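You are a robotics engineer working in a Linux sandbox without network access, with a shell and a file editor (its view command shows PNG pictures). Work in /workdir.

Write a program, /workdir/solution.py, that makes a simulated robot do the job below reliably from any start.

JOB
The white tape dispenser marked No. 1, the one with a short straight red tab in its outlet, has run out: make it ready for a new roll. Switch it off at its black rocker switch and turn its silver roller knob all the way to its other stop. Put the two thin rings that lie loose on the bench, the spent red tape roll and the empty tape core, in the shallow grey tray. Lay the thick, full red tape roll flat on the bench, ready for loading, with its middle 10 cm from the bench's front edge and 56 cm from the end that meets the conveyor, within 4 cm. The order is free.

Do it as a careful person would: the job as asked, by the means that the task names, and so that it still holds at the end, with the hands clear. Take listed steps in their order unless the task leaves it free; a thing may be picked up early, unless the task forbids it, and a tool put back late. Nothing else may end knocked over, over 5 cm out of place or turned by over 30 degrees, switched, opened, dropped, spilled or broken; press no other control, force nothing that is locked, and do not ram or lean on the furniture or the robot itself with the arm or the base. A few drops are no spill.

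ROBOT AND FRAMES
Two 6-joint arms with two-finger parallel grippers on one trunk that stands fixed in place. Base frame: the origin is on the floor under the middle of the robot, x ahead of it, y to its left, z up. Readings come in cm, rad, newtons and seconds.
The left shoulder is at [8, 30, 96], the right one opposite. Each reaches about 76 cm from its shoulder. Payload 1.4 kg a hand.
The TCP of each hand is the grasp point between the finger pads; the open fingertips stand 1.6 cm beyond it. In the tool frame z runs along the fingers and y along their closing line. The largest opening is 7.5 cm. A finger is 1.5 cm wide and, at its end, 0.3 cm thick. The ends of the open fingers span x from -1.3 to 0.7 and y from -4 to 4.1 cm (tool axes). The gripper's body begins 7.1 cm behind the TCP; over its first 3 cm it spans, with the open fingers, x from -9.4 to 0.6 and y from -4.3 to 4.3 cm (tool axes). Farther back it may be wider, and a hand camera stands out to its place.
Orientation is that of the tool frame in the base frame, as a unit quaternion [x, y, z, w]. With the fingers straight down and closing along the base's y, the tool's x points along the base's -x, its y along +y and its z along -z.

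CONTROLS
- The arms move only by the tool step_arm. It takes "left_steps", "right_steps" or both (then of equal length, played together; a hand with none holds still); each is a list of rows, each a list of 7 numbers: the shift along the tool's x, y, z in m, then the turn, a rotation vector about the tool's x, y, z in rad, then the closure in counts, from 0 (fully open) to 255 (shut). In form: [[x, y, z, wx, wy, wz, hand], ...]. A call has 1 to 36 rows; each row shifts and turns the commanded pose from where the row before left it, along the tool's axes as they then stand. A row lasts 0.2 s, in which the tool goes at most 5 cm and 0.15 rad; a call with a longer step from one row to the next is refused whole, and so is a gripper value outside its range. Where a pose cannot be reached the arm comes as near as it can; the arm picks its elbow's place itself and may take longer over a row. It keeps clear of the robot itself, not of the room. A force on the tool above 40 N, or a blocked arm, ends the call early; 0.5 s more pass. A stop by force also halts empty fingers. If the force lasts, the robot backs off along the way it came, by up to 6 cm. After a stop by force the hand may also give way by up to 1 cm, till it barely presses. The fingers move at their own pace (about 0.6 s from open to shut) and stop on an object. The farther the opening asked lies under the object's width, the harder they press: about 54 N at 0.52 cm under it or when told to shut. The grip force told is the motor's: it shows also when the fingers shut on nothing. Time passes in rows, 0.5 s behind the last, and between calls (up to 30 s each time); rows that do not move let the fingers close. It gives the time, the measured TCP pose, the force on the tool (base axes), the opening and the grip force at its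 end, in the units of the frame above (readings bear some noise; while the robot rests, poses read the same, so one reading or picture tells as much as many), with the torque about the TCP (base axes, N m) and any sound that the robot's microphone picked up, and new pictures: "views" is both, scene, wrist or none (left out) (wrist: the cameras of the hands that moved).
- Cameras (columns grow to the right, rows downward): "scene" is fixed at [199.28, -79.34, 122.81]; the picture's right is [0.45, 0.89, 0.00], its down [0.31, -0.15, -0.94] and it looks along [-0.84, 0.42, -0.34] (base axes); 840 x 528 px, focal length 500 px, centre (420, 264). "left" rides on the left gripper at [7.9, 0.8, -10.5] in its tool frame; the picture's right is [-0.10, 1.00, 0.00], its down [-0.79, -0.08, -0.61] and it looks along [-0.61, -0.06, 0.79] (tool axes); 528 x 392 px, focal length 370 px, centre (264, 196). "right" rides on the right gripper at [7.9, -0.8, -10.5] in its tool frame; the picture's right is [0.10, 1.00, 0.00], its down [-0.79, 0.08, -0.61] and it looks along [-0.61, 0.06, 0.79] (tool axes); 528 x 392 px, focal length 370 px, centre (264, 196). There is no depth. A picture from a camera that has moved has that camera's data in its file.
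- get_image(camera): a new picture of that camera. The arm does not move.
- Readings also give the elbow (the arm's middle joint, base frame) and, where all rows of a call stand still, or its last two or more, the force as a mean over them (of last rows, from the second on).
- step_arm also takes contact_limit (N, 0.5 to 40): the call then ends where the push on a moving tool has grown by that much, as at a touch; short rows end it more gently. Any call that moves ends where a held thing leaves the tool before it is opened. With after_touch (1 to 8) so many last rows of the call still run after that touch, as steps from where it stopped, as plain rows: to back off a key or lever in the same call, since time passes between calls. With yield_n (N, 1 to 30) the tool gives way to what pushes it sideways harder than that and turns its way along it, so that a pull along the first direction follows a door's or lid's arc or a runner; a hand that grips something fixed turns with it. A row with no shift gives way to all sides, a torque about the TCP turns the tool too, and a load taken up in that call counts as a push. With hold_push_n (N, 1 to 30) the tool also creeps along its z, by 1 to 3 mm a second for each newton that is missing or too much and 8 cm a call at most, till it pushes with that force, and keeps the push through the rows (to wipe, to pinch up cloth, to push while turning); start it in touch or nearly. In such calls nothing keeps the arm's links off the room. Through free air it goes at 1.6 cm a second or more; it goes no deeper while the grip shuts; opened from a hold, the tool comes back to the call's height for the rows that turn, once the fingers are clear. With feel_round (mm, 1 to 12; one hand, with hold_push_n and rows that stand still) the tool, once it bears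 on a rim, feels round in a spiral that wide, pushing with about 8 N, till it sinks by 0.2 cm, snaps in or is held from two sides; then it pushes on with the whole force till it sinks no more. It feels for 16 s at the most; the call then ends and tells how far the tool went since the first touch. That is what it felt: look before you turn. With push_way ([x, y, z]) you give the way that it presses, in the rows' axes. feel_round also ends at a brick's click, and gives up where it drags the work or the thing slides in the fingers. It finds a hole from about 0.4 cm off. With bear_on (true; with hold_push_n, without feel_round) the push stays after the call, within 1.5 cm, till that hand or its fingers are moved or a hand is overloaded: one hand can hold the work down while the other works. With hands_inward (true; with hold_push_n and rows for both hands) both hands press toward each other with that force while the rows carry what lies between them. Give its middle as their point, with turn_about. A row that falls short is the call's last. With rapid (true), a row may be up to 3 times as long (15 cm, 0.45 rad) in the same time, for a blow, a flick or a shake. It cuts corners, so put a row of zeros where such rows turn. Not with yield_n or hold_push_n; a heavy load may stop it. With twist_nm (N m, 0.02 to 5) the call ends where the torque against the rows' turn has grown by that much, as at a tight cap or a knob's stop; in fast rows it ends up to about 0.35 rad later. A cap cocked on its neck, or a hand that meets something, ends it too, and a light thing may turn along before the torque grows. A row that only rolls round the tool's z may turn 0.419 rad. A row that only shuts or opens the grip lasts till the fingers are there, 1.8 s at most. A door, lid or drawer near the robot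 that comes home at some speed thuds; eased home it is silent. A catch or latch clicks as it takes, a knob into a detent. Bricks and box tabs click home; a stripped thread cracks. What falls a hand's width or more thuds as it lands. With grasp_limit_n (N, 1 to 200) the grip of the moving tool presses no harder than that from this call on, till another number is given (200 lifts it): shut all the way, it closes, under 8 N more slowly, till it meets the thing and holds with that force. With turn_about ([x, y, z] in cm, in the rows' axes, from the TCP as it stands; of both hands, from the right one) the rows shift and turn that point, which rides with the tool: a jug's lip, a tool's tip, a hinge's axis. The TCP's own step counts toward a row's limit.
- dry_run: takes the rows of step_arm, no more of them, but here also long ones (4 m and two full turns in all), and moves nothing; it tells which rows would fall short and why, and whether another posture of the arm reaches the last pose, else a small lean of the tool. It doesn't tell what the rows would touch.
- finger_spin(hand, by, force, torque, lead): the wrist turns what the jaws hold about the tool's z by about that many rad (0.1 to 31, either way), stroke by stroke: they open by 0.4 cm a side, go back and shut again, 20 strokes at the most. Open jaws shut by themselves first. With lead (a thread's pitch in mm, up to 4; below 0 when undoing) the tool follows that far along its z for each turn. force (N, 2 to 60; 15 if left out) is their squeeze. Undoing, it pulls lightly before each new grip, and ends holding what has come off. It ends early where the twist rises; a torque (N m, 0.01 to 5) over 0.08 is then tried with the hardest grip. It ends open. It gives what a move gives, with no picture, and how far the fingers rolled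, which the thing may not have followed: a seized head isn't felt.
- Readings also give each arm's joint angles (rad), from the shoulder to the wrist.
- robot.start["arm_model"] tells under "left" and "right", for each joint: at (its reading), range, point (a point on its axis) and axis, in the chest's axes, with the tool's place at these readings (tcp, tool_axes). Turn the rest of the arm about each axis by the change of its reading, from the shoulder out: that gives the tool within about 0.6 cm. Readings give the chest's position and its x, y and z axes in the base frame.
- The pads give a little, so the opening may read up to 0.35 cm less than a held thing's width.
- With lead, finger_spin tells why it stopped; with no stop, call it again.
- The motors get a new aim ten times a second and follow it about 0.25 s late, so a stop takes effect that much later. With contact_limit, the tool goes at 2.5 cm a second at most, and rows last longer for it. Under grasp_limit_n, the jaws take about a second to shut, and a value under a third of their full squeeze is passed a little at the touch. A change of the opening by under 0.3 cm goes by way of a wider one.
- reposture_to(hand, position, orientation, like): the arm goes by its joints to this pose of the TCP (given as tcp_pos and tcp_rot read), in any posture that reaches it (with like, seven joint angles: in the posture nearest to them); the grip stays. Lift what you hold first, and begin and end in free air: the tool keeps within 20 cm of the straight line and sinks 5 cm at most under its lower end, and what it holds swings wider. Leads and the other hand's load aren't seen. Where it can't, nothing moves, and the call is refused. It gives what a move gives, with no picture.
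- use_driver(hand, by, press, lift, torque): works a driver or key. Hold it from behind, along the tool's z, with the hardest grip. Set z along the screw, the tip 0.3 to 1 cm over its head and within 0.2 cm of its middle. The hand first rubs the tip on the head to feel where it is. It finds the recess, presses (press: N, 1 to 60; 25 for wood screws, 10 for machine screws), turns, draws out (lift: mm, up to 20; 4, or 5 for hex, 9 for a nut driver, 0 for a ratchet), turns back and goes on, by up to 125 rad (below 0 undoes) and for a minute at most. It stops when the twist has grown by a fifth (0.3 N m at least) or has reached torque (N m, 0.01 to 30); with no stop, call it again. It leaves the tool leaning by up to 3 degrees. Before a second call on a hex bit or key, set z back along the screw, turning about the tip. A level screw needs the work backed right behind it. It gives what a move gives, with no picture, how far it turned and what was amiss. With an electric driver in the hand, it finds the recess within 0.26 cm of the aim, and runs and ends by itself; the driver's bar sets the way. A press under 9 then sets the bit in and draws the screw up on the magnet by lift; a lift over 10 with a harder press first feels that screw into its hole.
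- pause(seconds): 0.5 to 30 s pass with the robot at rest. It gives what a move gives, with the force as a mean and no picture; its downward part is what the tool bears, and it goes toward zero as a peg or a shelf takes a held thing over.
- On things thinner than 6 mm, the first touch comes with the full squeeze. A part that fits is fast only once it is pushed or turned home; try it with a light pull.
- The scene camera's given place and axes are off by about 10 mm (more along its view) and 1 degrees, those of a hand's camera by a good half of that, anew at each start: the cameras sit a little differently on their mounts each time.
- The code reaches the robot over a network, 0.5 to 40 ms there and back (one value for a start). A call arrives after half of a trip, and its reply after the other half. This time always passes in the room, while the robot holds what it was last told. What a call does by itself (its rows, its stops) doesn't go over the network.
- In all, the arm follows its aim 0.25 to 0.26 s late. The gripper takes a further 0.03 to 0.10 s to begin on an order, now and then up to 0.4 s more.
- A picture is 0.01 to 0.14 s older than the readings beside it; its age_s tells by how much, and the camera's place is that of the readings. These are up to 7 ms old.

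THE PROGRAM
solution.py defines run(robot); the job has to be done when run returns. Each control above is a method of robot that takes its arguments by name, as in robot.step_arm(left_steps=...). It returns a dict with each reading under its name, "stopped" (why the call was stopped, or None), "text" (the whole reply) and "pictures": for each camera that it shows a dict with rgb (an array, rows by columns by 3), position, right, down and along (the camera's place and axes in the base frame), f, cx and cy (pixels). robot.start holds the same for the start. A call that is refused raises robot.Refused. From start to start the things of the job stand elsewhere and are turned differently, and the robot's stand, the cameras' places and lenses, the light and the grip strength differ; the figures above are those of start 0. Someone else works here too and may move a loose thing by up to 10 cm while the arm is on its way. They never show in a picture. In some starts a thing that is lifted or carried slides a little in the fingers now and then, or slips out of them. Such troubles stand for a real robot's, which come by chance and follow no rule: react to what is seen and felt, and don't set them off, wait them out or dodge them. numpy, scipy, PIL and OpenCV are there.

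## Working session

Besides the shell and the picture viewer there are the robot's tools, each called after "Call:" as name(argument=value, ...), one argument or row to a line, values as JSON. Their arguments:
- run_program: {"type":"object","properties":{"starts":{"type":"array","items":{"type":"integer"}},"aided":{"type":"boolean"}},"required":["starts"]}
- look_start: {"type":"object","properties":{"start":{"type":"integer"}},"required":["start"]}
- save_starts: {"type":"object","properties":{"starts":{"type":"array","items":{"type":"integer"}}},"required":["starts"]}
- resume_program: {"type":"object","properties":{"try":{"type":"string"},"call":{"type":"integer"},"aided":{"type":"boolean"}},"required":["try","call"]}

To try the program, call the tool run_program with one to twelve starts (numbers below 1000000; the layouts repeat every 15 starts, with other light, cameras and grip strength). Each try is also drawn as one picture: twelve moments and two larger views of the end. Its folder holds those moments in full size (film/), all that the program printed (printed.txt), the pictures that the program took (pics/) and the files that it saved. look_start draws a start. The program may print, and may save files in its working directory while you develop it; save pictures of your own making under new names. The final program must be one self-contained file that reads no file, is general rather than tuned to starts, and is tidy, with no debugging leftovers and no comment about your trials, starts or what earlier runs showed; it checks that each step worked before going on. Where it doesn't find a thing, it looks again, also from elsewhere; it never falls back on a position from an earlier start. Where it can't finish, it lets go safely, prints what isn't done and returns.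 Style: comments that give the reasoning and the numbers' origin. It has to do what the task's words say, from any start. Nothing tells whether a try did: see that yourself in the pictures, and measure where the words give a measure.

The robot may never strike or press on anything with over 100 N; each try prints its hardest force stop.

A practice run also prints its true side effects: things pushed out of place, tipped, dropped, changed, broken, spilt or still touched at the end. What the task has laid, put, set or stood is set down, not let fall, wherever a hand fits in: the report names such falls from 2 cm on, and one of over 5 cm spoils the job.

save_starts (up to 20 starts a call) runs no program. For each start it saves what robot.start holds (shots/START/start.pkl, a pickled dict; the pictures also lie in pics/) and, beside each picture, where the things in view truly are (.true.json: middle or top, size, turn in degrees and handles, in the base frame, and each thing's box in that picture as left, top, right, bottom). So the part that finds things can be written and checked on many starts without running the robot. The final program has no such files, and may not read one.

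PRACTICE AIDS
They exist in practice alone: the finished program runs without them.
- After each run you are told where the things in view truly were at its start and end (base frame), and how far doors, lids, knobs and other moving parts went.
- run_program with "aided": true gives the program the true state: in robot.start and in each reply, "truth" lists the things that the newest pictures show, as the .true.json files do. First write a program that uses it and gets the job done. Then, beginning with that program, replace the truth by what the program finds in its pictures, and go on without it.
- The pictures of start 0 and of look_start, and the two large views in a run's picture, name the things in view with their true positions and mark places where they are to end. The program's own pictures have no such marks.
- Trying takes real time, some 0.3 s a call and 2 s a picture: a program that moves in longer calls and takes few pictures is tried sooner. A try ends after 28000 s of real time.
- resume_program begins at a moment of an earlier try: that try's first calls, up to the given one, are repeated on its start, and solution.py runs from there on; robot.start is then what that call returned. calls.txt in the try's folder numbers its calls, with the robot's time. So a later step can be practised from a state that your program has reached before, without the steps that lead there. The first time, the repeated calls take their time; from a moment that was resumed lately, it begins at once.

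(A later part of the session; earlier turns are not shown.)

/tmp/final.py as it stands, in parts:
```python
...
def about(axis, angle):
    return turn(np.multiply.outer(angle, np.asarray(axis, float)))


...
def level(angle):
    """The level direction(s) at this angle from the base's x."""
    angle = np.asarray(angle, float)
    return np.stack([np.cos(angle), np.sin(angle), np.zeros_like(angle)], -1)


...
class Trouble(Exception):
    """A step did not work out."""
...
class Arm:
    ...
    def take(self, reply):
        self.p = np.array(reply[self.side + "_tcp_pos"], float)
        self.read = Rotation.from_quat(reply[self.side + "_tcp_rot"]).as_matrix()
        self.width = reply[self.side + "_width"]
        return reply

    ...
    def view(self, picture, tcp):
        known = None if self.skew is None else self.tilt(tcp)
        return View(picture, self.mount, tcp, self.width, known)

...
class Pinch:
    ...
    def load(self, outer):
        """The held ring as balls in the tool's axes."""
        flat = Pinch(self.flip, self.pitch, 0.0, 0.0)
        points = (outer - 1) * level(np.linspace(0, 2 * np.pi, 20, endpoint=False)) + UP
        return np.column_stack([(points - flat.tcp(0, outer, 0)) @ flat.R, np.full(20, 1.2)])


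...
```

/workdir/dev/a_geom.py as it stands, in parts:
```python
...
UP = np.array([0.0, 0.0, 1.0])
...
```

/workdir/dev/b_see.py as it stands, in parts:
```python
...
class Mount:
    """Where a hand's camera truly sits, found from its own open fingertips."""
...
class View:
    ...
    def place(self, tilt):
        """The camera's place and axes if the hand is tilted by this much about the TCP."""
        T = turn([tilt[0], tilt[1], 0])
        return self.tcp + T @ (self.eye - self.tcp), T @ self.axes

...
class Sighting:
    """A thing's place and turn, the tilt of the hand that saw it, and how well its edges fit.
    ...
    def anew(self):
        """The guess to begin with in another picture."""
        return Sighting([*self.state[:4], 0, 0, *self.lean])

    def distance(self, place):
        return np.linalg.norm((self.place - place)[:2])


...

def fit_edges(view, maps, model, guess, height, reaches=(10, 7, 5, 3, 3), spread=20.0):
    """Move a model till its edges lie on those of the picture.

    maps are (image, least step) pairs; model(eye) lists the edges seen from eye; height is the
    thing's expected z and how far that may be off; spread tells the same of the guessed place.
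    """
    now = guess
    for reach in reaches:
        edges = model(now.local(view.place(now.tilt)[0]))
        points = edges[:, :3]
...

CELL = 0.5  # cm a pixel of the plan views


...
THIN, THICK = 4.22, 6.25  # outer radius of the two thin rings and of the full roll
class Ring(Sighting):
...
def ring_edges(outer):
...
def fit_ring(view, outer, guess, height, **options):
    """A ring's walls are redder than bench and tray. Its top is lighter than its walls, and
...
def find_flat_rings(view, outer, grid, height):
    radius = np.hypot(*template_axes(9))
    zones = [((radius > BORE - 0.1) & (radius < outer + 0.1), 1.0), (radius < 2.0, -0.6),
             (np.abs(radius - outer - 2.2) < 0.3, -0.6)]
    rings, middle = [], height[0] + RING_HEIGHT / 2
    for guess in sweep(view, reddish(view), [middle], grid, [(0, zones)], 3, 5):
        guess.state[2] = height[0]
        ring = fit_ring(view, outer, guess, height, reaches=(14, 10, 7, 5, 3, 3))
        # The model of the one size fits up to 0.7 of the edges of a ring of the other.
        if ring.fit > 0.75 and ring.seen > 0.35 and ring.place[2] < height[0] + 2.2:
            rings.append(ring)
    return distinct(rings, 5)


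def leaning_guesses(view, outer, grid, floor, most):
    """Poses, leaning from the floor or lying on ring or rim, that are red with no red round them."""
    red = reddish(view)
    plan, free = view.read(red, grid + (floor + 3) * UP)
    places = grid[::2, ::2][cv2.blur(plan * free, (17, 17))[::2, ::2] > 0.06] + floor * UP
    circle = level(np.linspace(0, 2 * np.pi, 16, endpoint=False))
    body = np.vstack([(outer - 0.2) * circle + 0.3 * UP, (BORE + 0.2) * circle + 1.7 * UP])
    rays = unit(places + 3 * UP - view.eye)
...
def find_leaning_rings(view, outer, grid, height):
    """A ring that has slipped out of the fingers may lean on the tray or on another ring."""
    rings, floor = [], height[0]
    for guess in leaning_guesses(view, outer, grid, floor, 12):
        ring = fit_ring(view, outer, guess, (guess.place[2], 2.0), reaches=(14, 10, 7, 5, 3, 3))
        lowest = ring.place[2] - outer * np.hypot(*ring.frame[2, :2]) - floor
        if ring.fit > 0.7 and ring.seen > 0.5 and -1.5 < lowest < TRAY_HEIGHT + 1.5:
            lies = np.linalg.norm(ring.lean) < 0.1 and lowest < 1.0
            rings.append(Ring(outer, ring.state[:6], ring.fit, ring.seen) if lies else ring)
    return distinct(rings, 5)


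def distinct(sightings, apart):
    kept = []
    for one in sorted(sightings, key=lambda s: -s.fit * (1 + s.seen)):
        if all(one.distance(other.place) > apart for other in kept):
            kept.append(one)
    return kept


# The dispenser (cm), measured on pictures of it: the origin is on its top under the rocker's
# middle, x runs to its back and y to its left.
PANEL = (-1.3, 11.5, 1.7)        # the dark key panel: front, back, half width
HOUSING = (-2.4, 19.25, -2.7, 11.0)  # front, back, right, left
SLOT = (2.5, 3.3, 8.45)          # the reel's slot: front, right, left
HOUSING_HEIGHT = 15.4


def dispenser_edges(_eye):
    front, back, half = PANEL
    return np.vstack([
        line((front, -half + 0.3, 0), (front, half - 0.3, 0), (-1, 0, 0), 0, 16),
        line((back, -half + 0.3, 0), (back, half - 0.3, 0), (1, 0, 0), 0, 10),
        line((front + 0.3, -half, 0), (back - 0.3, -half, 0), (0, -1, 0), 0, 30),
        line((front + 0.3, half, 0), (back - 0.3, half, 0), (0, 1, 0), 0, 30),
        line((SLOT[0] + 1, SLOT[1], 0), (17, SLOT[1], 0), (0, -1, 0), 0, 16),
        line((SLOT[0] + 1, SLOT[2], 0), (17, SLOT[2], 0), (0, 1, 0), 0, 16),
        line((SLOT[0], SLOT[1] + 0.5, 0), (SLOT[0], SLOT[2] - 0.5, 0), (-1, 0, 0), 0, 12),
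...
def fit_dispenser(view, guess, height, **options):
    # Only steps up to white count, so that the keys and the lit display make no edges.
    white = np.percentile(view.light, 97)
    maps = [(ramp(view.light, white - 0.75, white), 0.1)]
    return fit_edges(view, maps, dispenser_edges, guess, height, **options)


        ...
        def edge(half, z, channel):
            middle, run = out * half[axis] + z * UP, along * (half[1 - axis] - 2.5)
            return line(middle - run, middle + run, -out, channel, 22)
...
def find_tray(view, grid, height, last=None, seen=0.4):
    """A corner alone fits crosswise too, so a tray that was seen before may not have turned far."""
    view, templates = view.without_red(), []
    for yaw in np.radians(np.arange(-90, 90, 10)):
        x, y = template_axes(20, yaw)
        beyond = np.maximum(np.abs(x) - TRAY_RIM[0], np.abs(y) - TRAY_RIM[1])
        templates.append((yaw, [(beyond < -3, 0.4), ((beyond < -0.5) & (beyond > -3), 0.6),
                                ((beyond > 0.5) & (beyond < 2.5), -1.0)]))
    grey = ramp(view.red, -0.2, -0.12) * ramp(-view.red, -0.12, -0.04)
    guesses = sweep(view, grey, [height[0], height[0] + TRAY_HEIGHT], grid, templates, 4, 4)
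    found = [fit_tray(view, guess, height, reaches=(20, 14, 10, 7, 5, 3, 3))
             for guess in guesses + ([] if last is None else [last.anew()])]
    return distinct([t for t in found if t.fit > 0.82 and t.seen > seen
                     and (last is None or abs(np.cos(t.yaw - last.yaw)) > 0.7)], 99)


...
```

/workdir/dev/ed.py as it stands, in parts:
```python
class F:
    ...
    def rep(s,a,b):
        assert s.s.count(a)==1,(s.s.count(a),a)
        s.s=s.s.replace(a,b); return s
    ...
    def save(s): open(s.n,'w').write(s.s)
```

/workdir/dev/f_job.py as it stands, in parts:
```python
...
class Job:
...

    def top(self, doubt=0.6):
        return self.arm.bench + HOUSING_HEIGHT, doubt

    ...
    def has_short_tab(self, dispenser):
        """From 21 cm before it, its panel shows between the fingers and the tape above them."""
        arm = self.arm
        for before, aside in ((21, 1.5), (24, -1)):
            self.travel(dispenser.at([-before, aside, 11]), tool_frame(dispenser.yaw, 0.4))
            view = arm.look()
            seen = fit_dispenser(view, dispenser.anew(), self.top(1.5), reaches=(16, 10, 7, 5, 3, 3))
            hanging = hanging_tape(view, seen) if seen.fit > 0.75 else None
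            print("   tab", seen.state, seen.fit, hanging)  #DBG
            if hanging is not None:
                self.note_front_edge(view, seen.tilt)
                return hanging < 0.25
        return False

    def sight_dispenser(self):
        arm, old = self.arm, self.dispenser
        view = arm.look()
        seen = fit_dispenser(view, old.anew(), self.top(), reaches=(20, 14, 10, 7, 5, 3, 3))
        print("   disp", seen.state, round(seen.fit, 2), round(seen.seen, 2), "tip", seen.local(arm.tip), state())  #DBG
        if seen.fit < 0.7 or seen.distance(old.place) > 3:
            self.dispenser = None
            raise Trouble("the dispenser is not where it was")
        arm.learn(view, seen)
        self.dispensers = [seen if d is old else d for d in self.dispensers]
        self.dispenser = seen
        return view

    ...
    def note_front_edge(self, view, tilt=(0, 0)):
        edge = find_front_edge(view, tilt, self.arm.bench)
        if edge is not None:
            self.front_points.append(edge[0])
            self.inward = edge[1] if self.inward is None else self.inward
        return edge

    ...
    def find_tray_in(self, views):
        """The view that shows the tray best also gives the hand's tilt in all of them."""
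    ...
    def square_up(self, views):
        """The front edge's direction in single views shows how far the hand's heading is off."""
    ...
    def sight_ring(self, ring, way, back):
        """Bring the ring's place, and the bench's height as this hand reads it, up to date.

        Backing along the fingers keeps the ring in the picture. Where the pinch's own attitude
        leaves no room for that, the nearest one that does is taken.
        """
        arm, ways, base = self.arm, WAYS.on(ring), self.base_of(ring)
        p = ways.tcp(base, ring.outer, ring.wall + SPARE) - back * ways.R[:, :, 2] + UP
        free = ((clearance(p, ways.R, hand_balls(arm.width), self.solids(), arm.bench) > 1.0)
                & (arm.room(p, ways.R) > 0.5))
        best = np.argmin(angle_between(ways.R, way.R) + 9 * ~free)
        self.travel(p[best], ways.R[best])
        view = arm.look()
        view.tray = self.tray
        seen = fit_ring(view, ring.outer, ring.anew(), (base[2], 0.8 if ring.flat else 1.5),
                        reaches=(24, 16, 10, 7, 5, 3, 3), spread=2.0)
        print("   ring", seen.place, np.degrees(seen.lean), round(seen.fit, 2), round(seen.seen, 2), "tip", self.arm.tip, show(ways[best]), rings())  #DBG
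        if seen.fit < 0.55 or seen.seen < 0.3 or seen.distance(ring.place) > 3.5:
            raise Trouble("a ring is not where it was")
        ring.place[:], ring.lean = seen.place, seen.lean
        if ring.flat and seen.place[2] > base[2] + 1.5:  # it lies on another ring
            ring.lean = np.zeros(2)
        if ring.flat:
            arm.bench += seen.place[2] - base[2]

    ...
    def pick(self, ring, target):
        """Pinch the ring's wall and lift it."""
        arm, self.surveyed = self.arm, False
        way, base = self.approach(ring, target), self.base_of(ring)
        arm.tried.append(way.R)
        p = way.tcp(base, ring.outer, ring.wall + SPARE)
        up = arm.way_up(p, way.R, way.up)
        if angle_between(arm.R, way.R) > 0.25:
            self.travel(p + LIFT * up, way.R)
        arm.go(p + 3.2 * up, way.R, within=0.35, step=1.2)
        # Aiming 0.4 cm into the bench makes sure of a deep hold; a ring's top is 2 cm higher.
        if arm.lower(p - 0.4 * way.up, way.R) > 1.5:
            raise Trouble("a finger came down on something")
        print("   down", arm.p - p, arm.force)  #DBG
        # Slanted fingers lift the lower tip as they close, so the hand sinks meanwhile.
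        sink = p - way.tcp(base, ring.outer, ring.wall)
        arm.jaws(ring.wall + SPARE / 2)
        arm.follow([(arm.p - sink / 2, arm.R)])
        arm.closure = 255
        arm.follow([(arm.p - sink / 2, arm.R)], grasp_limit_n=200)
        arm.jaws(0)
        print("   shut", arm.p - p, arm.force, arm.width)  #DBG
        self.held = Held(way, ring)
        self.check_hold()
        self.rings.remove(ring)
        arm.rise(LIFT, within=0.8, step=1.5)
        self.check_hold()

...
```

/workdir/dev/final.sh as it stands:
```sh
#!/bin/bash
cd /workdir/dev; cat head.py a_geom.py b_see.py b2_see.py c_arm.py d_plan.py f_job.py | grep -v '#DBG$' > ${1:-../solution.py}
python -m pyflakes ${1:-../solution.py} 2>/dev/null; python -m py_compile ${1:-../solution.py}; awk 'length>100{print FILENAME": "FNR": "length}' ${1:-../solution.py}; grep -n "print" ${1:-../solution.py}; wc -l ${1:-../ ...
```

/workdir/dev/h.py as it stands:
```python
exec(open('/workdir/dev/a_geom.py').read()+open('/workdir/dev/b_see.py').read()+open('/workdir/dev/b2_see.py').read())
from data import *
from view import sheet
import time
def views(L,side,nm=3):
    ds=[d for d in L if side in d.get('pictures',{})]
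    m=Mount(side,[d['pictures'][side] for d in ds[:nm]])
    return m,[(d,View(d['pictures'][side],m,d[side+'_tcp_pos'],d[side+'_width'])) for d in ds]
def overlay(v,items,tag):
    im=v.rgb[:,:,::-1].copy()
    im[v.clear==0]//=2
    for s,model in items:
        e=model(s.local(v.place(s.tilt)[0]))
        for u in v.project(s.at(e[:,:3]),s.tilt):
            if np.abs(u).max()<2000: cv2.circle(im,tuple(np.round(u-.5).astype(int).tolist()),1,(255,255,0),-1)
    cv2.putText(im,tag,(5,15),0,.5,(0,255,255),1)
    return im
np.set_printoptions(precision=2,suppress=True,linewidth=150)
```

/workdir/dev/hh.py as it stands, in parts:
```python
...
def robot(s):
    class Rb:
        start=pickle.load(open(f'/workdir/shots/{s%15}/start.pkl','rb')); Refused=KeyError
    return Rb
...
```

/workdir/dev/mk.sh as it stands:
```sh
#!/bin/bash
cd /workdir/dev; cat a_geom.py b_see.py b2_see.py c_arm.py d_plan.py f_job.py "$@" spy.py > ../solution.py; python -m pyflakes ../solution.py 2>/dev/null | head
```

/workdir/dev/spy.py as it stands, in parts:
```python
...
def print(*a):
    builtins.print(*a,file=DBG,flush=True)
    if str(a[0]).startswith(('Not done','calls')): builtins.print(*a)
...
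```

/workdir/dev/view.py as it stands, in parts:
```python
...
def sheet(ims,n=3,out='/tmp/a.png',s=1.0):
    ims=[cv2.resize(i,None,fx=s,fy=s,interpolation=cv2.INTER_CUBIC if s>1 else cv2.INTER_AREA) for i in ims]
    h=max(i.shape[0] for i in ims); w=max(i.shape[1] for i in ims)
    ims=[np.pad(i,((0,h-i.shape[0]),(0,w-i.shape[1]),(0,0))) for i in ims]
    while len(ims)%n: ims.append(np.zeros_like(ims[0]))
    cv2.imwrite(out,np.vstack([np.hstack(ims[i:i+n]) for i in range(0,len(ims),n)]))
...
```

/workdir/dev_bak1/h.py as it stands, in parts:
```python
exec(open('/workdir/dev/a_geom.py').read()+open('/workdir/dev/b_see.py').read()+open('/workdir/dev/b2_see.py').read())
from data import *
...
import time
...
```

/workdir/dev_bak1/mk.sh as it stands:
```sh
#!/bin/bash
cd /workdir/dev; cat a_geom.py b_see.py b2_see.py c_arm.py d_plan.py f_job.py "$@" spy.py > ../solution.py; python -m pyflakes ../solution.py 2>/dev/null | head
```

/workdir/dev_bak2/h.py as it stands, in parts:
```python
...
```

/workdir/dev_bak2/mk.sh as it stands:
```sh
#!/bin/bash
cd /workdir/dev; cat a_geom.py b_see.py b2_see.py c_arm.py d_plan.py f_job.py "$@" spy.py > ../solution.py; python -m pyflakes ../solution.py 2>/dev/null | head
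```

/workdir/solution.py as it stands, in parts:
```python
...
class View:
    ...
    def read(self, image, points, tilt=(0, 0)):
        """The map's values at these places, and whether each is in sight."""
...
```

View /tmp/a.png

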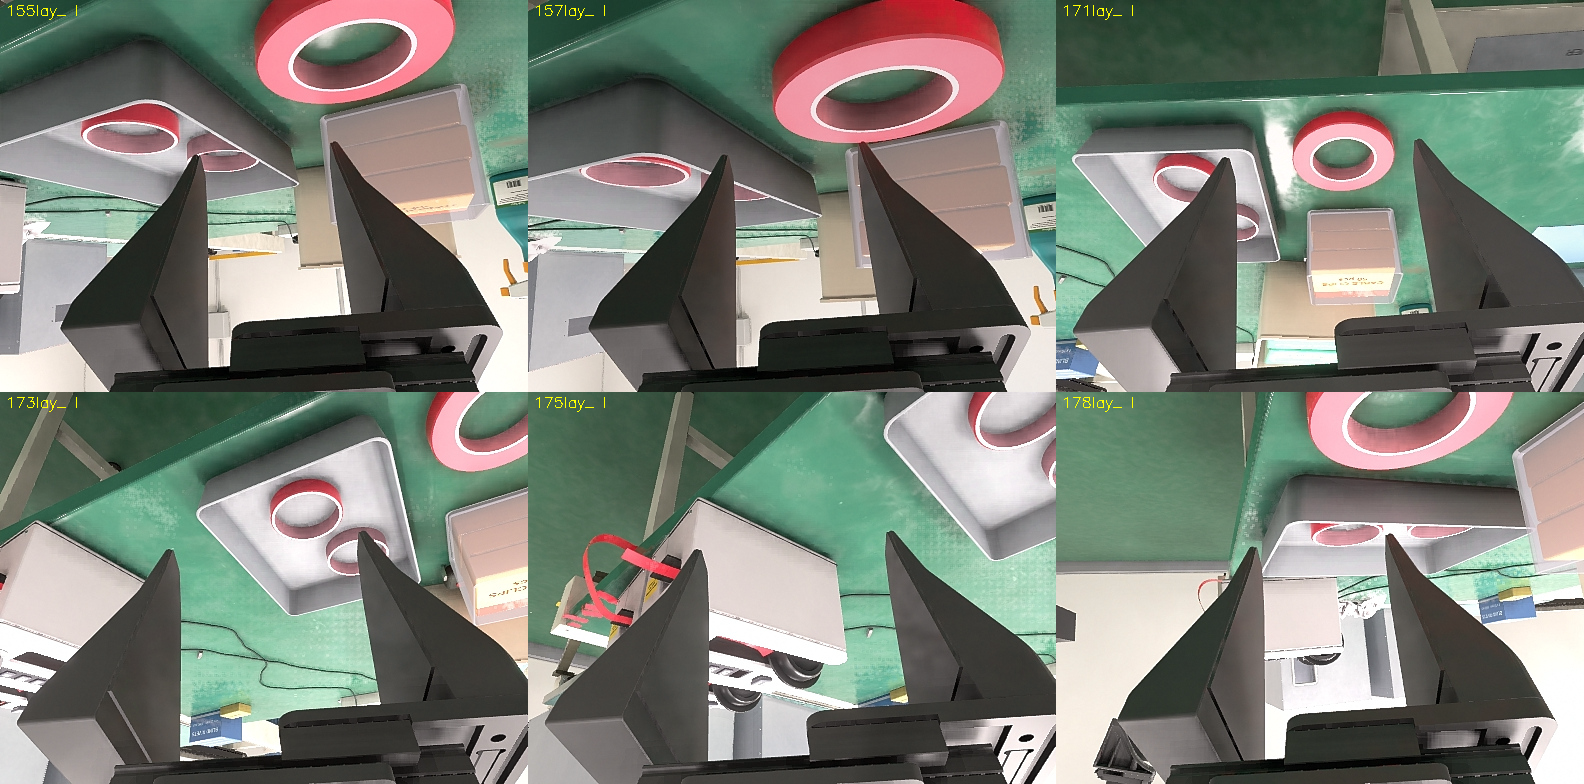

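```bash
cd /workdir/dev; grep -nE "mount|yaw|front|survey|ring |place|low" ../runs/018_start57/dbg.txt | cut -c1-200 | head -32; cat > t31.py <<'E'
from hh import *
import io,contextlib
L=load('018_start57'); J=Job(robot(57)); A=J.arm=J.left
ds=[d for d in L if 'left' in d['pictures'] and d['call']!='start']
A.mount=Mount('left',[d['pictures']['left'] for d in ds[:3]])
def V(d): A.take(d); return A.view(d['pictures']['left'],A.p)
vs=[V(d) for d in ds[:3]]
J.find_tray_in(vs); print(A.skew,J.tray.state)
J.front_points=[np.array([49.,y,78.]) for y in (-23,-52,-54)]; J.inward=level(0.); J.square_up(vs); print(A.skew)
by={d['tag']:d for d in ds}
vs=[V(by[t]) for t in ('171lay_','173lay_','175lay_')]
J.find_tray_in(vs); print(A.skew,J.tray.state)
v=V(by['178lay_']); v.tray=J.tray
g=Sighting([56.21,34.15,79.7,0,0,0])
ims=[overlay(v,[(g,ring_edges(THICK)),(J.tray.anew(),tray_edges)],'guess')]
best=[]
for dx in (-3,-1.5,0,1.5,3):
  for dy in (-3,-1.5,0,1.5,3):
    s=fit_ring(v,THICK,Sighting(g.state+[dx,dy,0,0,0,0]),(79.7,0.8),reaches=(24,16,10,7,5,3,3),spread=2.0)
    best.append(s); 
    if s.fit>0.5: print(dx,dy,s.state,round(s.fit,2),s.seen)
s=max(best,key=lambda s:s.fit)
ims.append(overlay(v,[(s,ring_edges(THICK))],'best'))
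sheet(ims,2,s=1.5)
E
python t31.py
```

```text
2:   mount right [-0.07  0.47  0.53] 0.83388853
4:   front 0.34 [ 48.8  -20.14  78.  ] [1.   0.02 0.  ]
33:   front 0.32 [ 48.45 -48.78  78.3 ] [1.   0.03 0.  ]
35:   front 0.07 [ 53.33 -49.85  78.3 ] [ 0.87 -0.48  0.  ]
39:   mount left [ 0.09  0.49 -0.7 ] 0.8590804
40:   front 0.98 [49.52 32.46 78.  ] [1.   0.02 0.  ]
41:   front 1.0 [49.4   7.78 78.  ] [1. 0. 0.]
42:   front 0.8 [48.76 -7.07 78.  ] [1.   0.05 0.  ]
43:   yaw [-0.03 -0.01 -0.07] (array([48.98, -7.15, 78.06]), array([ 1.  , -0.01,  0.  ]))
44:   survey 3 flat [65.14 12.8  78.2 ]0.99/0.79 [54.46 -6.08 78.73]0.99/1.00 [65.26 -3.42 78.21]0.95/0.94 [58.89 34.19 78.84]0.96/1.00 -0.01 #80 
46:   ring [54.25 -5.44 79.35] [] 0.93 0.75 tip [48.66 -1.97 90.61] [f-1 p30 a200 s0] #83 
48:   ring [53.97 -5.6  79.35] [] 0.88 0.94 tip [49.41 -3.34 86.44] [f-1 p30 a200 s0] #85 
51:   place [60.72 12.84 79.75] 0.5 [f-1 p30 a250 s0]
53:   low [ 0.21 -0.08 -0.11] [-2.6  1.5  2. ] 0.38 #103 
54:   survey 3 flat [65.15 12.81 78.73]1.00/0.83 [64.23 -2.82 79.4 ]0.97/0.94 [61.04 12.31 79.67]0.92/1.00 [57.66 34.25 80.11]0.99/1.00 -0.01 #116 
56:   ring [64.68 -2.94 79.35] [] 0.96 0.7 tip [57.38  3.14 90.76] [f-1 p30 a180 s14] #119 
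58:   ring [64.65 -3.49 79.38] [] 0.85 0.8 tip [58.66 -0.23 85.81] [f-1 p30 a190 s14] #122 
61:   place [72.57 16.62 79.78] 3.7 [f-1 p30 a180 s21]
63:   low [0.09 0.05 0.21] [-10.    2.5   1.7] 0.29 #139 
64:   survey 3 flat [65.01 12.82 78.79]1.00/0.90 [60.32 12.48 79.73]0.96/1.00 [71.56 15.61 79.23]1.00/0.49 [57.84 34.24 80.1 ]0.97/1.00 -0.01 #152 
67:   ring [57.99 34.49 79.69] [] 0.85 0.81 tip [49.09 31.97 89.99] [f-1 p40 a250 s0] #155 
69:   ring [58.61 34.13 79.73] [] 0.93 0.93 tip [51.55 31.49 85.86] [f-1 p40 a250 s0] #157 
75:   survey 3 flat [64.98 12.81 78.81]1.00/0.91 [60.43 12.33 79.69]0.88/1.00 [71.14 15.52 79.48]0.81/0.49 [56.21 34.15 80.28]0.94/1.00 -0.01 #175 
77:   ring [55.42 36.08 80.84] [] 0.29 0.79 tip [48.9  39.64 90.21] [f-1 p40 a200 s0] #178 
78:TROUBLE a ring is not where it was #178 
80:   survey 3 flat [64.98 12.8  78.82]1.00/0.90 [60.5  12.26 79.65]0.90/1.00 [71.62 15.47 79.41]0.87/0.52 [56.16 33.83 80.25]0.93/1.00 -0.01 #188 
82:   ring [56.03 34.65 80.23] [] 0.25 0.81 tip [48.72 39.26 89.76] [f-1 p40 a200 s0] #191 
83:TROUBLE a ring is not where it was #191 
85:   survey 3 flat [64.97 12.76 78.81]1.00/0.89 [60.26 12.14 79.7 ]0.89/1.00 [71.44 15.46 79.37]0.87/0.58 [56.19 33.89 80.28]0.93/1.00 -0.01 #201 
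87:   ring [56.13 35.45 80.68] [] 0.27 0.78 tip [49.11 39.2  90.06] [f-1 p40 a200 s0] #204 
88:TROUBLE a ring is not where it was #204 
90:   survey 3 flat [65.01 12.82 78.82]1.00/0.90 [60.9  12.58 79.58]0.85/1.00 [71.48 15.52 79.46]0.85/0.52 [56.25 33.84 80.25]0.91/1.00 -0.01 #214 
[0.   0.09 0.  ] [65.23 13.58 78.25  0.02  0.04  0.09]
   front 0.98 [49.53 32.44 78.  ] [1.   0.02 0.  ]
   front 1.0 [49.4   7.78 78.  ] [1. 0. 0.]
   front 0.79 [48.85 -7.27 78.  ] [1.   0.03 0.  ]
   yaw [-0.02 -0.01 -0.04] (array([ 49.22, -16.01,  78.  ]), array([ 1.  , -0.01,  0.  ]))
[ 0.01  0.09 -0.02]
[ 0.01  0.09 -0.02] [65.07 13.16 78.62 -0.    0.01 -0.  ]
-3 1.5 [56.08 35.74 78.63 -0.45 -0.01 -0.02] 0.94 0.59375
-3 3 [56.05 35.74 78.64 -1.4  -0.02 -0.02] 0.93 0.59375
-1.5 1.5 [56.15 35.71 78.63 -1.2  -0.02 -0.02] 0.94 0.6049382716049383
-1.5 3 [56.08 35.74 78.65 -1.76 -0.01 -0.02] 0.94 0.5975609756097561
0 1.5 [56.1  35.73 78.63 -0.54 -0.01 -0.02] 0.94 0.59375
0 3 [56.09 35.73 78.64 -0.08 -0.01 -0.02] 0.94 0.5975609756097561
```

View /tmp/a.png

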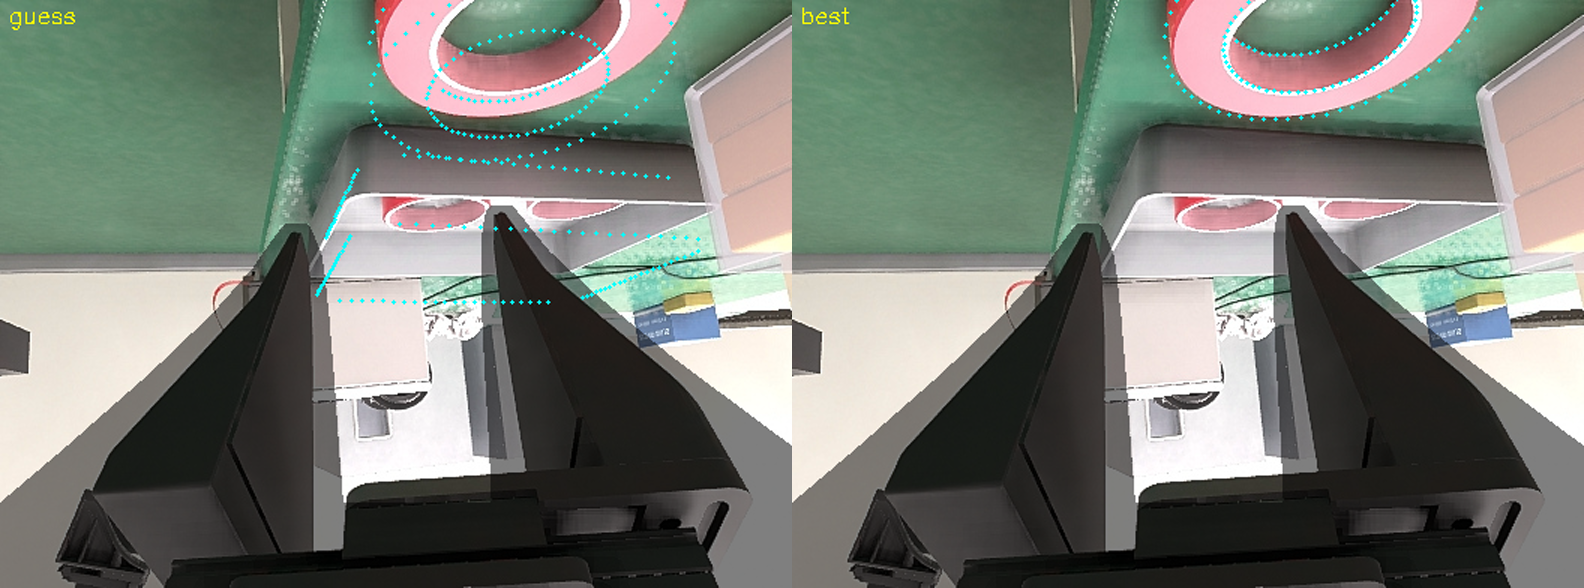

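```bash
cd /workdir/dev; cat ed.py; cat > /tmp/e.py <<'E'
from ed import F
F('b_see.py').rep('''CELL = 0.5  # cm a pixel of the plan views
''','''def distinct(sightings, apart):
    kept = []
    for one in sorted(sightings, key=lambda s: -s.fit * (1 + s.seen)):
        if all(one.distance(other.place) > apart for other in kept):
            kept.append(one)
    return kept


def fit_again(fit, last):
    """Fit a thing from close by, where 1 cm is 30 pixels and a fit can catch on the wrong edge.

    So it is begun at the last place seen, and then at places round that till it comes out well.
    """
    circle, tries = level(np.arange(6) * np.pi / 3), []
    for shift in np.vstack([0 * UP, 1.2 * circle, 2.4 * circle @ about(UP, np.pi / 6)]):
        guess = last.anew()
        guess.place += shift
        tries.append(fit(guess))
        if tries[-1].fit > 0.82 and tries[-1].seen > 0.45:
            break
    return distinct(tries, np.inf)[0]


CELL = 0.5  # cm a pixel of the plan views
''').rep('''    return distinct(rings, 5)


def distinct(sightings, apart):
    kept = []
    for one in sorted(sightings, key=lambda s: -s.fit * (1 + s.seen)):
        if all(one.distance(other.place) > apart for other in kept):
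            kept.append(one)
    return kept
''','''    return distinct(rings, 5)
''').save()
F('f_job.py').rep('''            seen = fit_dispenser(view, dispenser.anew(), self.top(1.5), reaches=(16, 10, 7, 5, 3, 3))
''','''            seen = self.refit_dispenser(view, dispenser, 1.5)
''').rep('''                self.note_front_edge(view, seen.tilt)
                return hanging < 0.25
        return False
''','''                dispenser.place[:] = seen.place
                self.note_front_edge(view, seen.tilt)
                return hanging < 0.25
        return False

    def refit_dispenser(self, view, last, doubt):
        return fit_again(lambda guess: fit_dispenser(view, guess, self.top(doubt), reaches=WIDE),
                         last)
''').rep('''        seen = fit_dispenser(view, old.anew(), self.top(), reaches=(20, 14, 10, 7, 5, 3, 3))
''','''        seen = self.refit_dispenser(view, old, 0.6)
''').rep('''    def top(self, doubt=0.6):''','''    def top(self, doubt):''').rep('''        seen = fit_ring(view, ring.outer, ring.anew(), (base[2], 0.8 if ring.flat else 1.5),
                        reaches=(24, 16, 10, 7, 5, 3, 3), spread=2.0)
''','''        height = base[2], 0.8 if ring.flat else 1.5
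        seen = fit_again(lambda guess: fit_ring(view, ring.outer, guess, height, reaches=WIDE,
                                                spread=2.0), ring)
''').rep('''            raise Trouble("a ring is not where it was")
''','''            arm.tried.append(way.R)
            raise Trouble("a ring is not where it was")
''').save()
F('b_see.py').rep('''def fit_edges(view, maps, model, guess, height, reaches=(10, 7, 5, 3, 3), spread=20.0):
''','''# How far (pixels) from the model's edges those of the picture are sought, round by round.
NEAR, MIDDLING, WIDE = (10, 7, 5, 3, 3), (14, 10, 7, 5, 3, 3), (22, 15, 10, 7, 5, 3, 3)


def fit_edges(view, maps, model, guess, height, reaches=NEAR, spread=20.0):
''').rep('''height, reaches=(14, 10, 7, 5, 3, 3))
        # The model''','''height, reaches=MIDDLING)
        # The model''').rep('''2.0), reaches=(14, 10, 7, 5, 3, 3))''','''2.0), reaches=MIDDLING)''').rep('''reaches=(20, 14, 10, 7, 5, 3, 3))
             for guess in guesses''','''reaches=WIDE)
             for guess in guesses''').save()
E
PYTHONPATH=. python /tmp/e.py; grep -n "reaches=\|self.top(" *_*.py | grep -v "^t[0-9]"; cat d_plan.py
```

```text
class F:
    def __init__(s,n): s.n=n; s.s=open(n).read()
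    def rep(s,a,b):
        assert s.s.count(a)==1,(s.s.count(a),a)
        s.s=s.s.replace(a,b); return s
    def between(s,a,b,new):
        i=s.s.index(a); j=s.s.index(b,i) if b else len(s.s); s.s=s.s[:i]+new+s.s[j:]; return s
    def save(s): open(s.n,'w').write(s.s)
b_see.py:223:def fit_edges(view, maps, model, guess, height, reaches=NEAR, spread=20.0):
b_see.py:396:        ring = fit_ring(view, outer, guess, height, reaches=MIDDLING)
b_see.py:439:        ring = fit_ring(view, outer, guess, (guess.place[2], 2.0), reaches=MIDDLING)
b_see.py:528:    found = [fit_tray(view, guess, height, reaches=WIDE)
f_job.py:103:            seen = find_dispensers(view, AREA, self.top(1.5))
f_job.py:133:        return fit_again(lambda guess: fit_dispenser(view, guess, self.top(doubt), reaches=WIDE),
f_job.py:459:        seen = fit_again(lambda guess: fit_ring(view, ring.outer, guess, height, reaches=WIDE,


# ----------------------------------------------------------------------------------------------
# Planning. The rings are wider than the jaws open, so they are pinched by their wall, one finger
# in the bore. The things lie near the end of the arms' reach and close to each other, so the
# place on the wall and the hand's attitude are searched for.
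# ----------------------------------------------------------------------------------------------

# The hand as balls (tool x, y, z, radius), from the robot's description and its pictures. A
# finger's y counts from its pad. The body's balls are rail, camera, bracket, motor and wrist.
FINGER_BALLS = np.array([(0.3, 0.15, 1.4, 0.2), (-0.3, 0.3, 0, 0.6), (-1.3, 0.6, -1.8, 0.9),
                         (-1.5, 1.2, -3.8, 1.2), (-4, 1.2, -3.8, 1.2), (-1, 1.8, -6, 1.4),
                         (-7, 1.8, -6, 1.4)])
BODY_BALLS = np.array([(-8.4, 3.3, -8.3, 1.3), (-8.4, -3.3, -8.3, 1.3), (-0.4, 3.3, -8.3, 1.3),
                       (-0.4, -3.3, -8.3, 1.3), (8.6, 0, -11.4, 2.6), (4, 0, -12.5, 1),
                       (-4.4, 0, -12, 3.2), (-4.4, 0, -17, 3.5), (-4.4, 0, -23, 5)])


def hand_balls(opening):
    finger = FINGER_BALLS + [0, opening / 2, 0, 0]
    return np.vstack([finger, finger * [1, -1, 1, 1], BODY_BALLS])


def box(thing, low, high):
    """The distance to a box that is given in a thing's own axes."""
    middle, half = np.add(low, high) / 2, np.subtract(high, low) / 2

    def distance(points):
        beyond = np.abs(thing.local(points) - middle) - half
        return np.linalg.norm(np.maximum(beyond, 0), axis=-1) + np.minimum(beyond.max(-1), 0)
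    return distance


def disc(place, frame, radius):
    def distance(points):
        local = (points - place) @ frame
        out = np.linalg.norm(local[..., :2], axis=-1) - radius
        up = np.abs(local[..., 2] - RING_HEIGHT / 2) - RING_HEIGHT / 2
        return np.hypot(np.maximum(out, 0), np.maximum(up, 0)) + np.minimum(np.maximum(out, up), 0)
    return distance


def dispenser_solids(dispenser):
    """The housing, the knob, and the sticky tape that stands 8.5 cm out of the outlet."""
    _, back, right, left = HOUSING
    return [box(dispenser, (-3.7, right, -HOUSING_HEIGHT), (back, left, 0)),
            box(dispenser, (-0.9, 4.5, 0), (1.7, 7.1, 2.4)),
            box(dispenser, (-9.5, 4.3, -HOUSING_HEIGHT), (-3.7, 7.3, -6.5))]


def tray_solids(tray):
    (x, y), (a, b) = TRAY_RIM, TRAY_FOOT - 0.2
    return [box(tray, (*low, 0), (*high, TRAY_HEIGHT)) for low, high in
            (((a, -y), (x, y)), ((-x, -y), (-a, y)), ((-x, b), (x, y)), ((-x, -y), (x, -b)))]


def clearance(p, R, balls, solids, floor):
    """The least gap between the balls and the solids, for each pose; the tips may touch down."""
    points = p[..., None, :] + np.einsum("...ij,kj->...ki", R, balls[:, :3])
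    gaps = np.where(balls[:, 2] < -3, points[..., 2] - floor, np.inf)
    for solid in solids:
        gaps = np.minimum(gaps, solid(points))
    return (gaps - balls[:, 3]).min(-1)


class Pinch:
    """A hand's attitude at a ring's wall.

    azimuth is the place on the wall. flip tells which finger is in the bore, and pitch turns the
    hand about its closing line; these two must be the same at picking and placing for the ring
    to come down flat. slant points the fingers toward the ring's middle, which gains reach but
    tips the held ring up by as much. These four may be arrays. frame holds the ring's axes.
    """

    def __init__(self, flip, pitch, azimuth, slant, frame=np.eye(3)):
        self.flip, self.pitch, self.azimuth, self.slant = flip, pitch, azimuth, slant
        out = level(azimuth)
        closing = out * np.expand_dims(flip, -1)
        upright = np.stack([np.cross(closing, -UP), closing, 0 * closing - UP], -1)
        self.frame, self.out, self.up = frame, out @ frame.T, frame[:, 2]
        self.R = (frame @ turn(np.cross(UP, out) * np.expand_dims(slant, -1)) @ upright
                  @ about([0, -1, 0], pitch))

    def __getitem__(self, which):
        return Pinch(self.flip[which], self.pitch[which], self.azimuth[which], self.slant[which],
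                     self.frame)

    def on(self, ring):
        frame = np.eye(3) if ring.flat else ring.frame
        return Pinch(self.flip, self.pitch, self.azimuth, self.slant, frame)

    def tcp(self, place, outer, opening):
        """The TCP with the ring's wall between the tips and the lower one at the ring's foot."""
        rise = np.multiply.outer(0.1 + opening / 2 * np.sin(self.slant), self.up)
        return place + self.out * (BORE + outer) / 2 + rise - self.R @ TIP

    def load(self, outer):
        """The held ring as balls in the tool's axes."""
        flat = Pinch(self.flip, self.pitch, 0.0, 0.0)
        points = (outer - 1) * level(np.linspace(0, 2 * np.pi, 20, endpoint=False)) + UP
        return np.column_stack([(points - flat.tcp(0, outer, 0)) @ flat.R, np.full(20, 1.2)])


def pinches(flips, pitches, slants):
    grid = np.meshgrid(flips, pitches, np.radians(np.arange(0, 360, 10)), slants, indexing="ij")
    return Pinch(*(axis.ravel() for axis in grid))


# The fingers slant 30 degrees in the hand, so at that pitch they stand upright.
PITCHES = np.radians([0, 10, 20, 30, 40])
SLANTS = np.radians(np.arange(0, 50, 7))


def pose_costs(arm, p, R, up, balls, solids):
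    """The cost of coming down to these poses: gaps and spare reach under 2.5 cm count."""
    costs = np.full(len(p), np.inf)
    up = arm.way_up(p, R, up)
    room = np.minimum(arm.room(p, R), arm.room(p + LIFT * up, R) + 0.5)
    ok = room > 0.7
    p, R, up = p[ok], R[ok], up[ok]
    gap = np.min([clearance(p + rise * up, R, balls, solids, arm.bench)
                  for rise in (0, 2.5, 5, LIFT)], 0)
    roll = arm.reach.angles(p, R)[:, 3]  # counts a little, as it takes time to unwind
    costs[ok] = np.where(gap > 0.6, np.maximum(2.5 - gap, 0) ** 2
                         + 0.4 * np.maximum(2.5 - room[ok], 0) ** 2 + 0.1 * roll ** 2, np.inf)
    return costs


def pinch_costs(arm, ways, place, outer, spare, solids):
    """Upright fingers at the ring's near side cost least; spare is the jaws' play on its wall."""
    opening = outer - BORE + spare
    p = ways.tcp(place, outer, opening)
    # At a leaning ring's low side the bench keeps the outer finger from going all the way in.
    lowest = (p + ways.R @ TIP)[:, 2] - opening / 2 * np.abs(ways.R[:, 2, 1])
    return (pose_costs(arm, p, ways.R, ways.up, hand_balls(opening), solids)
            + (ways.slant / 0.25) ** 2 + (ways.pitch - 0.5) ** 2
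            + np.maximum(ways.out @ level(arm.reach.heading(place)), 0)
            + (np.maximum(min(arm.bench, place[2]) - lowest, 0) / 0.3) ** 2)


def route(arm, p, R, balls, solids, floor, backs):
    """The shortest of some ways up and over that keeps 2.5 cm off, the joints' lag and a bit."""
    top = max(arm.p[2], p[2])
    routes = [[(p, R)]]
    for rise, back in itertools.product((0, 2, 4, 8, 14, 20), backs):
        over = [(np.array([*q[:2], top + rise]) - back * level(arm.reach.heading(q)), Q)
                for q, Q in ((arm.p, arm.R), (p, R))]
        routes.append([(arm.within_reach(q, Q), Q) for q, Q in over] + [(p, R)])

    def cost(waypoints):
        places, frames = arm.poses(waypoints, 1.5, 0.1)
        gaps = clearance(places, turn(arm.tilt(places)) @ frames, balls, solids, floor)
        run = np.append(0, np.cumsum(np.linalg.norm(np.diff(places, axis=0), axis=1)))
        # Where an end lies nearer than that, the way has only to lead away from it.
        wanted = np.minimum(np.minimum(gaps[0] + 0.2 * run, gaps[-1] + 0.2 * (run[-1] - run)), 2.5)
        return (run[-1] + 30 * np.max(wanted - gaps)
                + 10 * max(-arm.reach.room(places, frames).min(), 0))
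    return min(routes, key=cost)
```

```bash
cd /workdir/dev; cat head.py a_geom.py b2_see.py
```

```text
"""Make tape dispenser No. 1 ready for a new roll.

The right hand finds the dispenser by its short tab, presses its rocker to "O", turns its knob to
the other stop and measures the bench's corner. The left hand then puts the two thin rings in the
tray and lays the full roll at its place. All things are found in the hand cameras' pictures, and
each step is checked by a new look; after any trouble the hand backs off and looks again.

Lengths are in cm and angles in rad, in the base frame unless it is said otherwise.
"""
import collections
import contextlib
import copy
import itertools

import cv2
import numpy as np
from scipy import ndimage
from scipy.optimize import least_squares
from scipy.spatial.transform import Rotation

UP = np.array([0.0, 0.0, 1.0])
FINGERS_DOWN = np.diag([-1.0, 1.0, -1.0])


def turn(vector):
    return Rotation.from_rotvec(vector).as_matrix()


def turn_of(matrix):
    return Rotation.from_matrix(matrix).as_rotvec()


def about(axis, angle):
    return turn(np.multiply.outer(angle, np.asarray(axis, float)))


def angle_between(frames, frame):
    return np.arccos(np.clip((np.sum(frames * frame, axis=(-2, -1)) - 1) / 2, -1, 1))


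def unit(vector):
    return vector / np.linalg.norm(vector, axis=-1, keepdims=True)


def level(angle):
    """The level direction(s) at this angle from the base's x."""
    angle = np.asarray(angle, float)
    return np.stack([np.cos(angle), np.sin(angle), np.zeros_like(angle)], -1)


def tool_frame(heading, lean, side=0.0, roll=0.0):
    """Fingers down, then leaned away from the robot, swung to the left and rolled (rad)."""
    return (about(UP, heading) @ about([0, -1, 0], lean) @ about([1, 0, 0], side)
            @ FINGERS_DOWN @ about(UP, roll))


class Reach:
    """Closed-form posture of one arm, built from robot.start["arm_model"]."""

    def __init__(self, start, side):
        model = start["arm_model"][side]
        points = np.array(model["point"]) + start["chest position"]
        tcp = np.array(model["tcp"]) + start["chest position"]
        axes = np.array(model["tool_axes"]).T
        self.low, self.high = np.array(model["range"]).T
        self.foot = points[0, :2]
        self.shoulder = np.linalg.norm(points[1, :2] - self.foot), points[1, 2]
        upper, fore = points[3] - points[1], points[4] - points[3]
        self.upper, self.fore = np.linalg.norm(upper), np.linalg.norm(fore)
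        self.straight = model["at"][3] - np.arccos(unit(upper) @ unit(fore))
        wrist = points[6] + axes[:, 2] * ((points[5] - points[6]) @ axes[:, 2])
        self.wrist = axes.T @ (wrist - tcp)
        self.link = np.linalg.norm(wrist - points[4])

    def heading(self, point):
        return np.arctan2(point[..., 1] - self.foot[1], point[..., 0] - self.foot[0])

    def angles(self, p, R):
        """The arguments of tool_frame that the joints take for this pose."""
        heading = self.heading(p + R @ self.wrist)
        out, left = level(heading), level(heading + np.pi / 2)
        along = np.einsum("...i,...ij->...j", out, R)
        across = np.einsum("...i,...ij->...j", left, R)
        return np.stack([heading, np.arctan2(along[..., 2], -R[..., 2, 2]),
                         np.arcsin(np.clip(across[..., 2], -1, 1)),
                         np.arctan2(across[..., 0], across[..., 1])], -1)

    def room(self, p, R):
        """How far a pose lies inside the arm's limits, in cm (0.1 rad of a joint counts as 1)."""
        _, lean, side, roll = np.moveaxis(self.angles(p, R), -1, 0)
        wrist = p + R @ self.wrist
        out = (np.linalg.norm(wrist[..., :2] - self.foot, axis=-1)
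               - self.link * np.sin(lean) - self.shoulder[0])
        rise = wrist[..., 2] + self.link * np.cos(lean) - self.shoulder[1]
        span = np.hypot(out, rise)
        bend = np.arccos(np.clip((span ** 2 - self.upper ** 2 - self.fore ** 2)
                                 / (2 * self.upper * self.fore), -1, 1))
        shoulder = np.pi / 2 - np.arctan2(rise, out) - np.arctan2(
            self.fore * np.sin(bend), self.upper + self.fore * np.cos(bend))
        elbow = bend + self.straight
        pitch = np.pi - lean - shoulder - elbow
        joints = np.minimum.reduce([self.high[4] - np.abs(pitch), 1.3 - np.abs(side),
                                    self.high[6] - np.abs(roll), self.high[3] - elbow,
                                    shoulder - self.low[1]])
        return np.minimum(self.upper + self.fore - span, 10 * joints)


# The controls in the dispenser's axes (cm): the middle of the rocker's face and of the knob's top.
ROCKER, KNOB = np.array([0.0, 0.0, 0.65]), np.array([0.41, 5.8, 2.1])
KNOB_STOP = np.radians(70)  # the pointer at either stop, from straight back


def patch(view, dispenser, middle, half_length, half_width, cell):
    """A level patch of the picture as seen from above, or None if some of it is hidden."""
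    x, y = (np.arange(-half, half + cell / 2, cell) for half in (half_length, half_width))
    local = np.stack(np.meshgrid(x, y, [0.0], indexing="ij"), -1)[:, :, 0] + middle
    values, free = view.read(view.light, dispenser.at(local), dispenser.tilt)
    return values if free.mean() > 0.95 else None


def rocker_is_off(view, dispenser):
    """True, False, or None if it can't be told.

    The rocker's face tilts 7 degrees either way. From the front, its "I" and "O" marks (1.03 cm
    apart) look farther apart while the far "O" end is up, and closer once that end is down.
    """
    values = patch(view, dispenser, ROCKER, 1.3, 0.45, 0.025)
    if values is None:
        return None
    above = values.max(1) - np.median(values)
    labels, count = ndimage.label(above > max(0.5 * above.max(), 0.15))
    marks = [rows.mean() * 0.025 for rows in (np.flatnonzero(labels == i + 1) for i in range(count))
             if len(rows) > 12]
    if len(marks) != 2:
        return None
    eye = dispenser.local(view.place(dispenser.tilt)[0]) - ROCKER
    tilt = ((marks[1] - marks[0]) / 1.03 - 1) * eye[2] / -eye[0]
    print("   rocker", marks[1] - marks[0], np.degrees(tilt))  #DBG
    return None if not 0.04 < abs(tilt) < 0.25 else bool(tilt < 0)


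def knob_pointer(view, dispenser):
    """The angle of the dark line on the knob, counter-clockwise from straight back, or None."""
    values = patch(view, dispenser, KNOB, 1.2, 1.2, 0.05)
    if values is None:
        return None
    x, y = np.mgrid[-17:18, -17:18] * 0.05
    best = 0.08, None
    for angle in np.radians(np.arange(-180, 180, 3)):
        along, across = x * np.cos(angle) + y * np.sin(angle), y * np.cos(angle) - x * np.sin(angle)
        span = (along > 0.1) & (along < 0.7)
        zones = (span & (np.abs(across) < 0.06), span & (np.abs(across - 0.22) < 0.06),
                 span & (np.abs(across + 0.22) < 0.06), (np.hypot(along + 0.35, across) < 0.25))
        dark, *around = (cv2.matchTemplate(values, (zone / zone.sum()).astype(np.float32),
                                           cv2.TM_CCORR) for zone in zones)
        best = max(best, ((np.min(around, 0) - dark).max(), angle), key=lambda pair: pair[0])
    return best[1]


def hanging_tape(view, dispenser):
    """How much red hangs below the end of the outlet's tab (0 to 1), or None if out of sight.

    A short straight tab ends 8.3 cm before the rocker, 7.5 cm below the top; a long strip bends
    down there.
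    """
    local = np.stack(np.meshgrid([-8.5], np.linspace(3.8, 7.8, 17), np.linspace(-10, -15, 11)), -1)
    values, free = view.read(view.red, dispenser.at(local[:, 0]), dispenser.tilt)
    if free.mean() < 0.4:
        return None
    return min(2 * np.mean(values[free] > 0.3), 1.0)


def best_line(evidence, middle, angles, offsets, span):
    """The level line along which most evidence lies: its score, a point on it, and its normal."""
    best = 0.0, None, None
    for angle in angles:
        normal = level(angle)
        points = (middle + offsets[:, None, None] * normal
                  + span[:, None] * level(angle + np.pi / 2))
        values, free = evidence(points, normal)
        weights = values * free
        scores = weights.sum(1) / np.maximum(free.sum(1), len(span) / 2)
        k = scores.argmax()
        if scores[k] > best[0]:
            best = scores[k], weights[k] @ points[k] / weights[k].sum(), normal
    return best


def find_front_edge(view, tilt, z):
    """The bench's green top is lighter than its green front face. Gives (point, inward)."""
    green = ramp(-view.red, 0.1, 0.2)

    def evidence(points, inward):
        (top, free), (face, _), (a, _), (b, also_free) = (
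            view.read(image, points + way * inward, tilt) for image in (view.light, green)
            for way in (0.6, -0.6))
        return ramp(top - face, 0.03, 0.3) * a * b, free & also_free
    score, point, inward = best_line(evidence, np.array([*view.tcp[:2], z]),
                                     np.radians(np.arange(-36, 37, 1.0)),
                                     np.arange(-8, 35, 0.25), np.arange(-24.0, 25))
    print("   front", round(score, 2), point, inward)  #DBG
    return (point, inward) if score > 0.2 else None


def find_bench_end(view, front):
    """Where the green top meets the conveyor's white rail, just behind the front edge."""
    point, inward = front
    green = ramp(-view.red, 0.1, 0.2)
    rail = (1 - green) * ramp(-view.red, -0.2, -0.1) * ramp(
        view.light - np.median(view.light[green > 0.5]), 0.0, 0.2)

    def evidence(points, left):
        values, free = zip(*(view.read(image, points + way * left) for image, way in
                             ((green, 0.3), (rail, -0.3), (rail, -1.5), (rail, -3))))
        return np.prod(values, 0), free[0] & free[2]
    angle = np.arctan2(inward[1], inward[0]) + np.pi / 2
    score, end, _ = best_line(evidence, point + 8 * inward, angle + np.radians(np.arange(-6, 7, 2)),
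                              np.arange(-15, 15, 0.2), np.arange(-7, 7.5, 0.5))
    print("   end", round(score, 2), end)  #DBG
    return end if score > 0.45 else None
```

```bash
cd /workdir/dev; ./mk.sh; python -c "import ast;ast.parse(open('../solution.py').read())"; cat res.py
```

```text
import sys,glob,re,os
for d in sorted(glob.glob(f'/workdir/runs/{sys.argv[1]}*')):
    t=open(d+'/dbg.txt').read().splitlines(); print('#',os.path.basename(d),t[-1])
    for l in t:
        if re.search(sys.argv[2] if len(sys.argv)>2 else 'TROUBLE|Not done|stop|room|again',l): print('  ',l.strip()[:int(sys.argv[3]) if len(sys.argv)>3 else 190])
```

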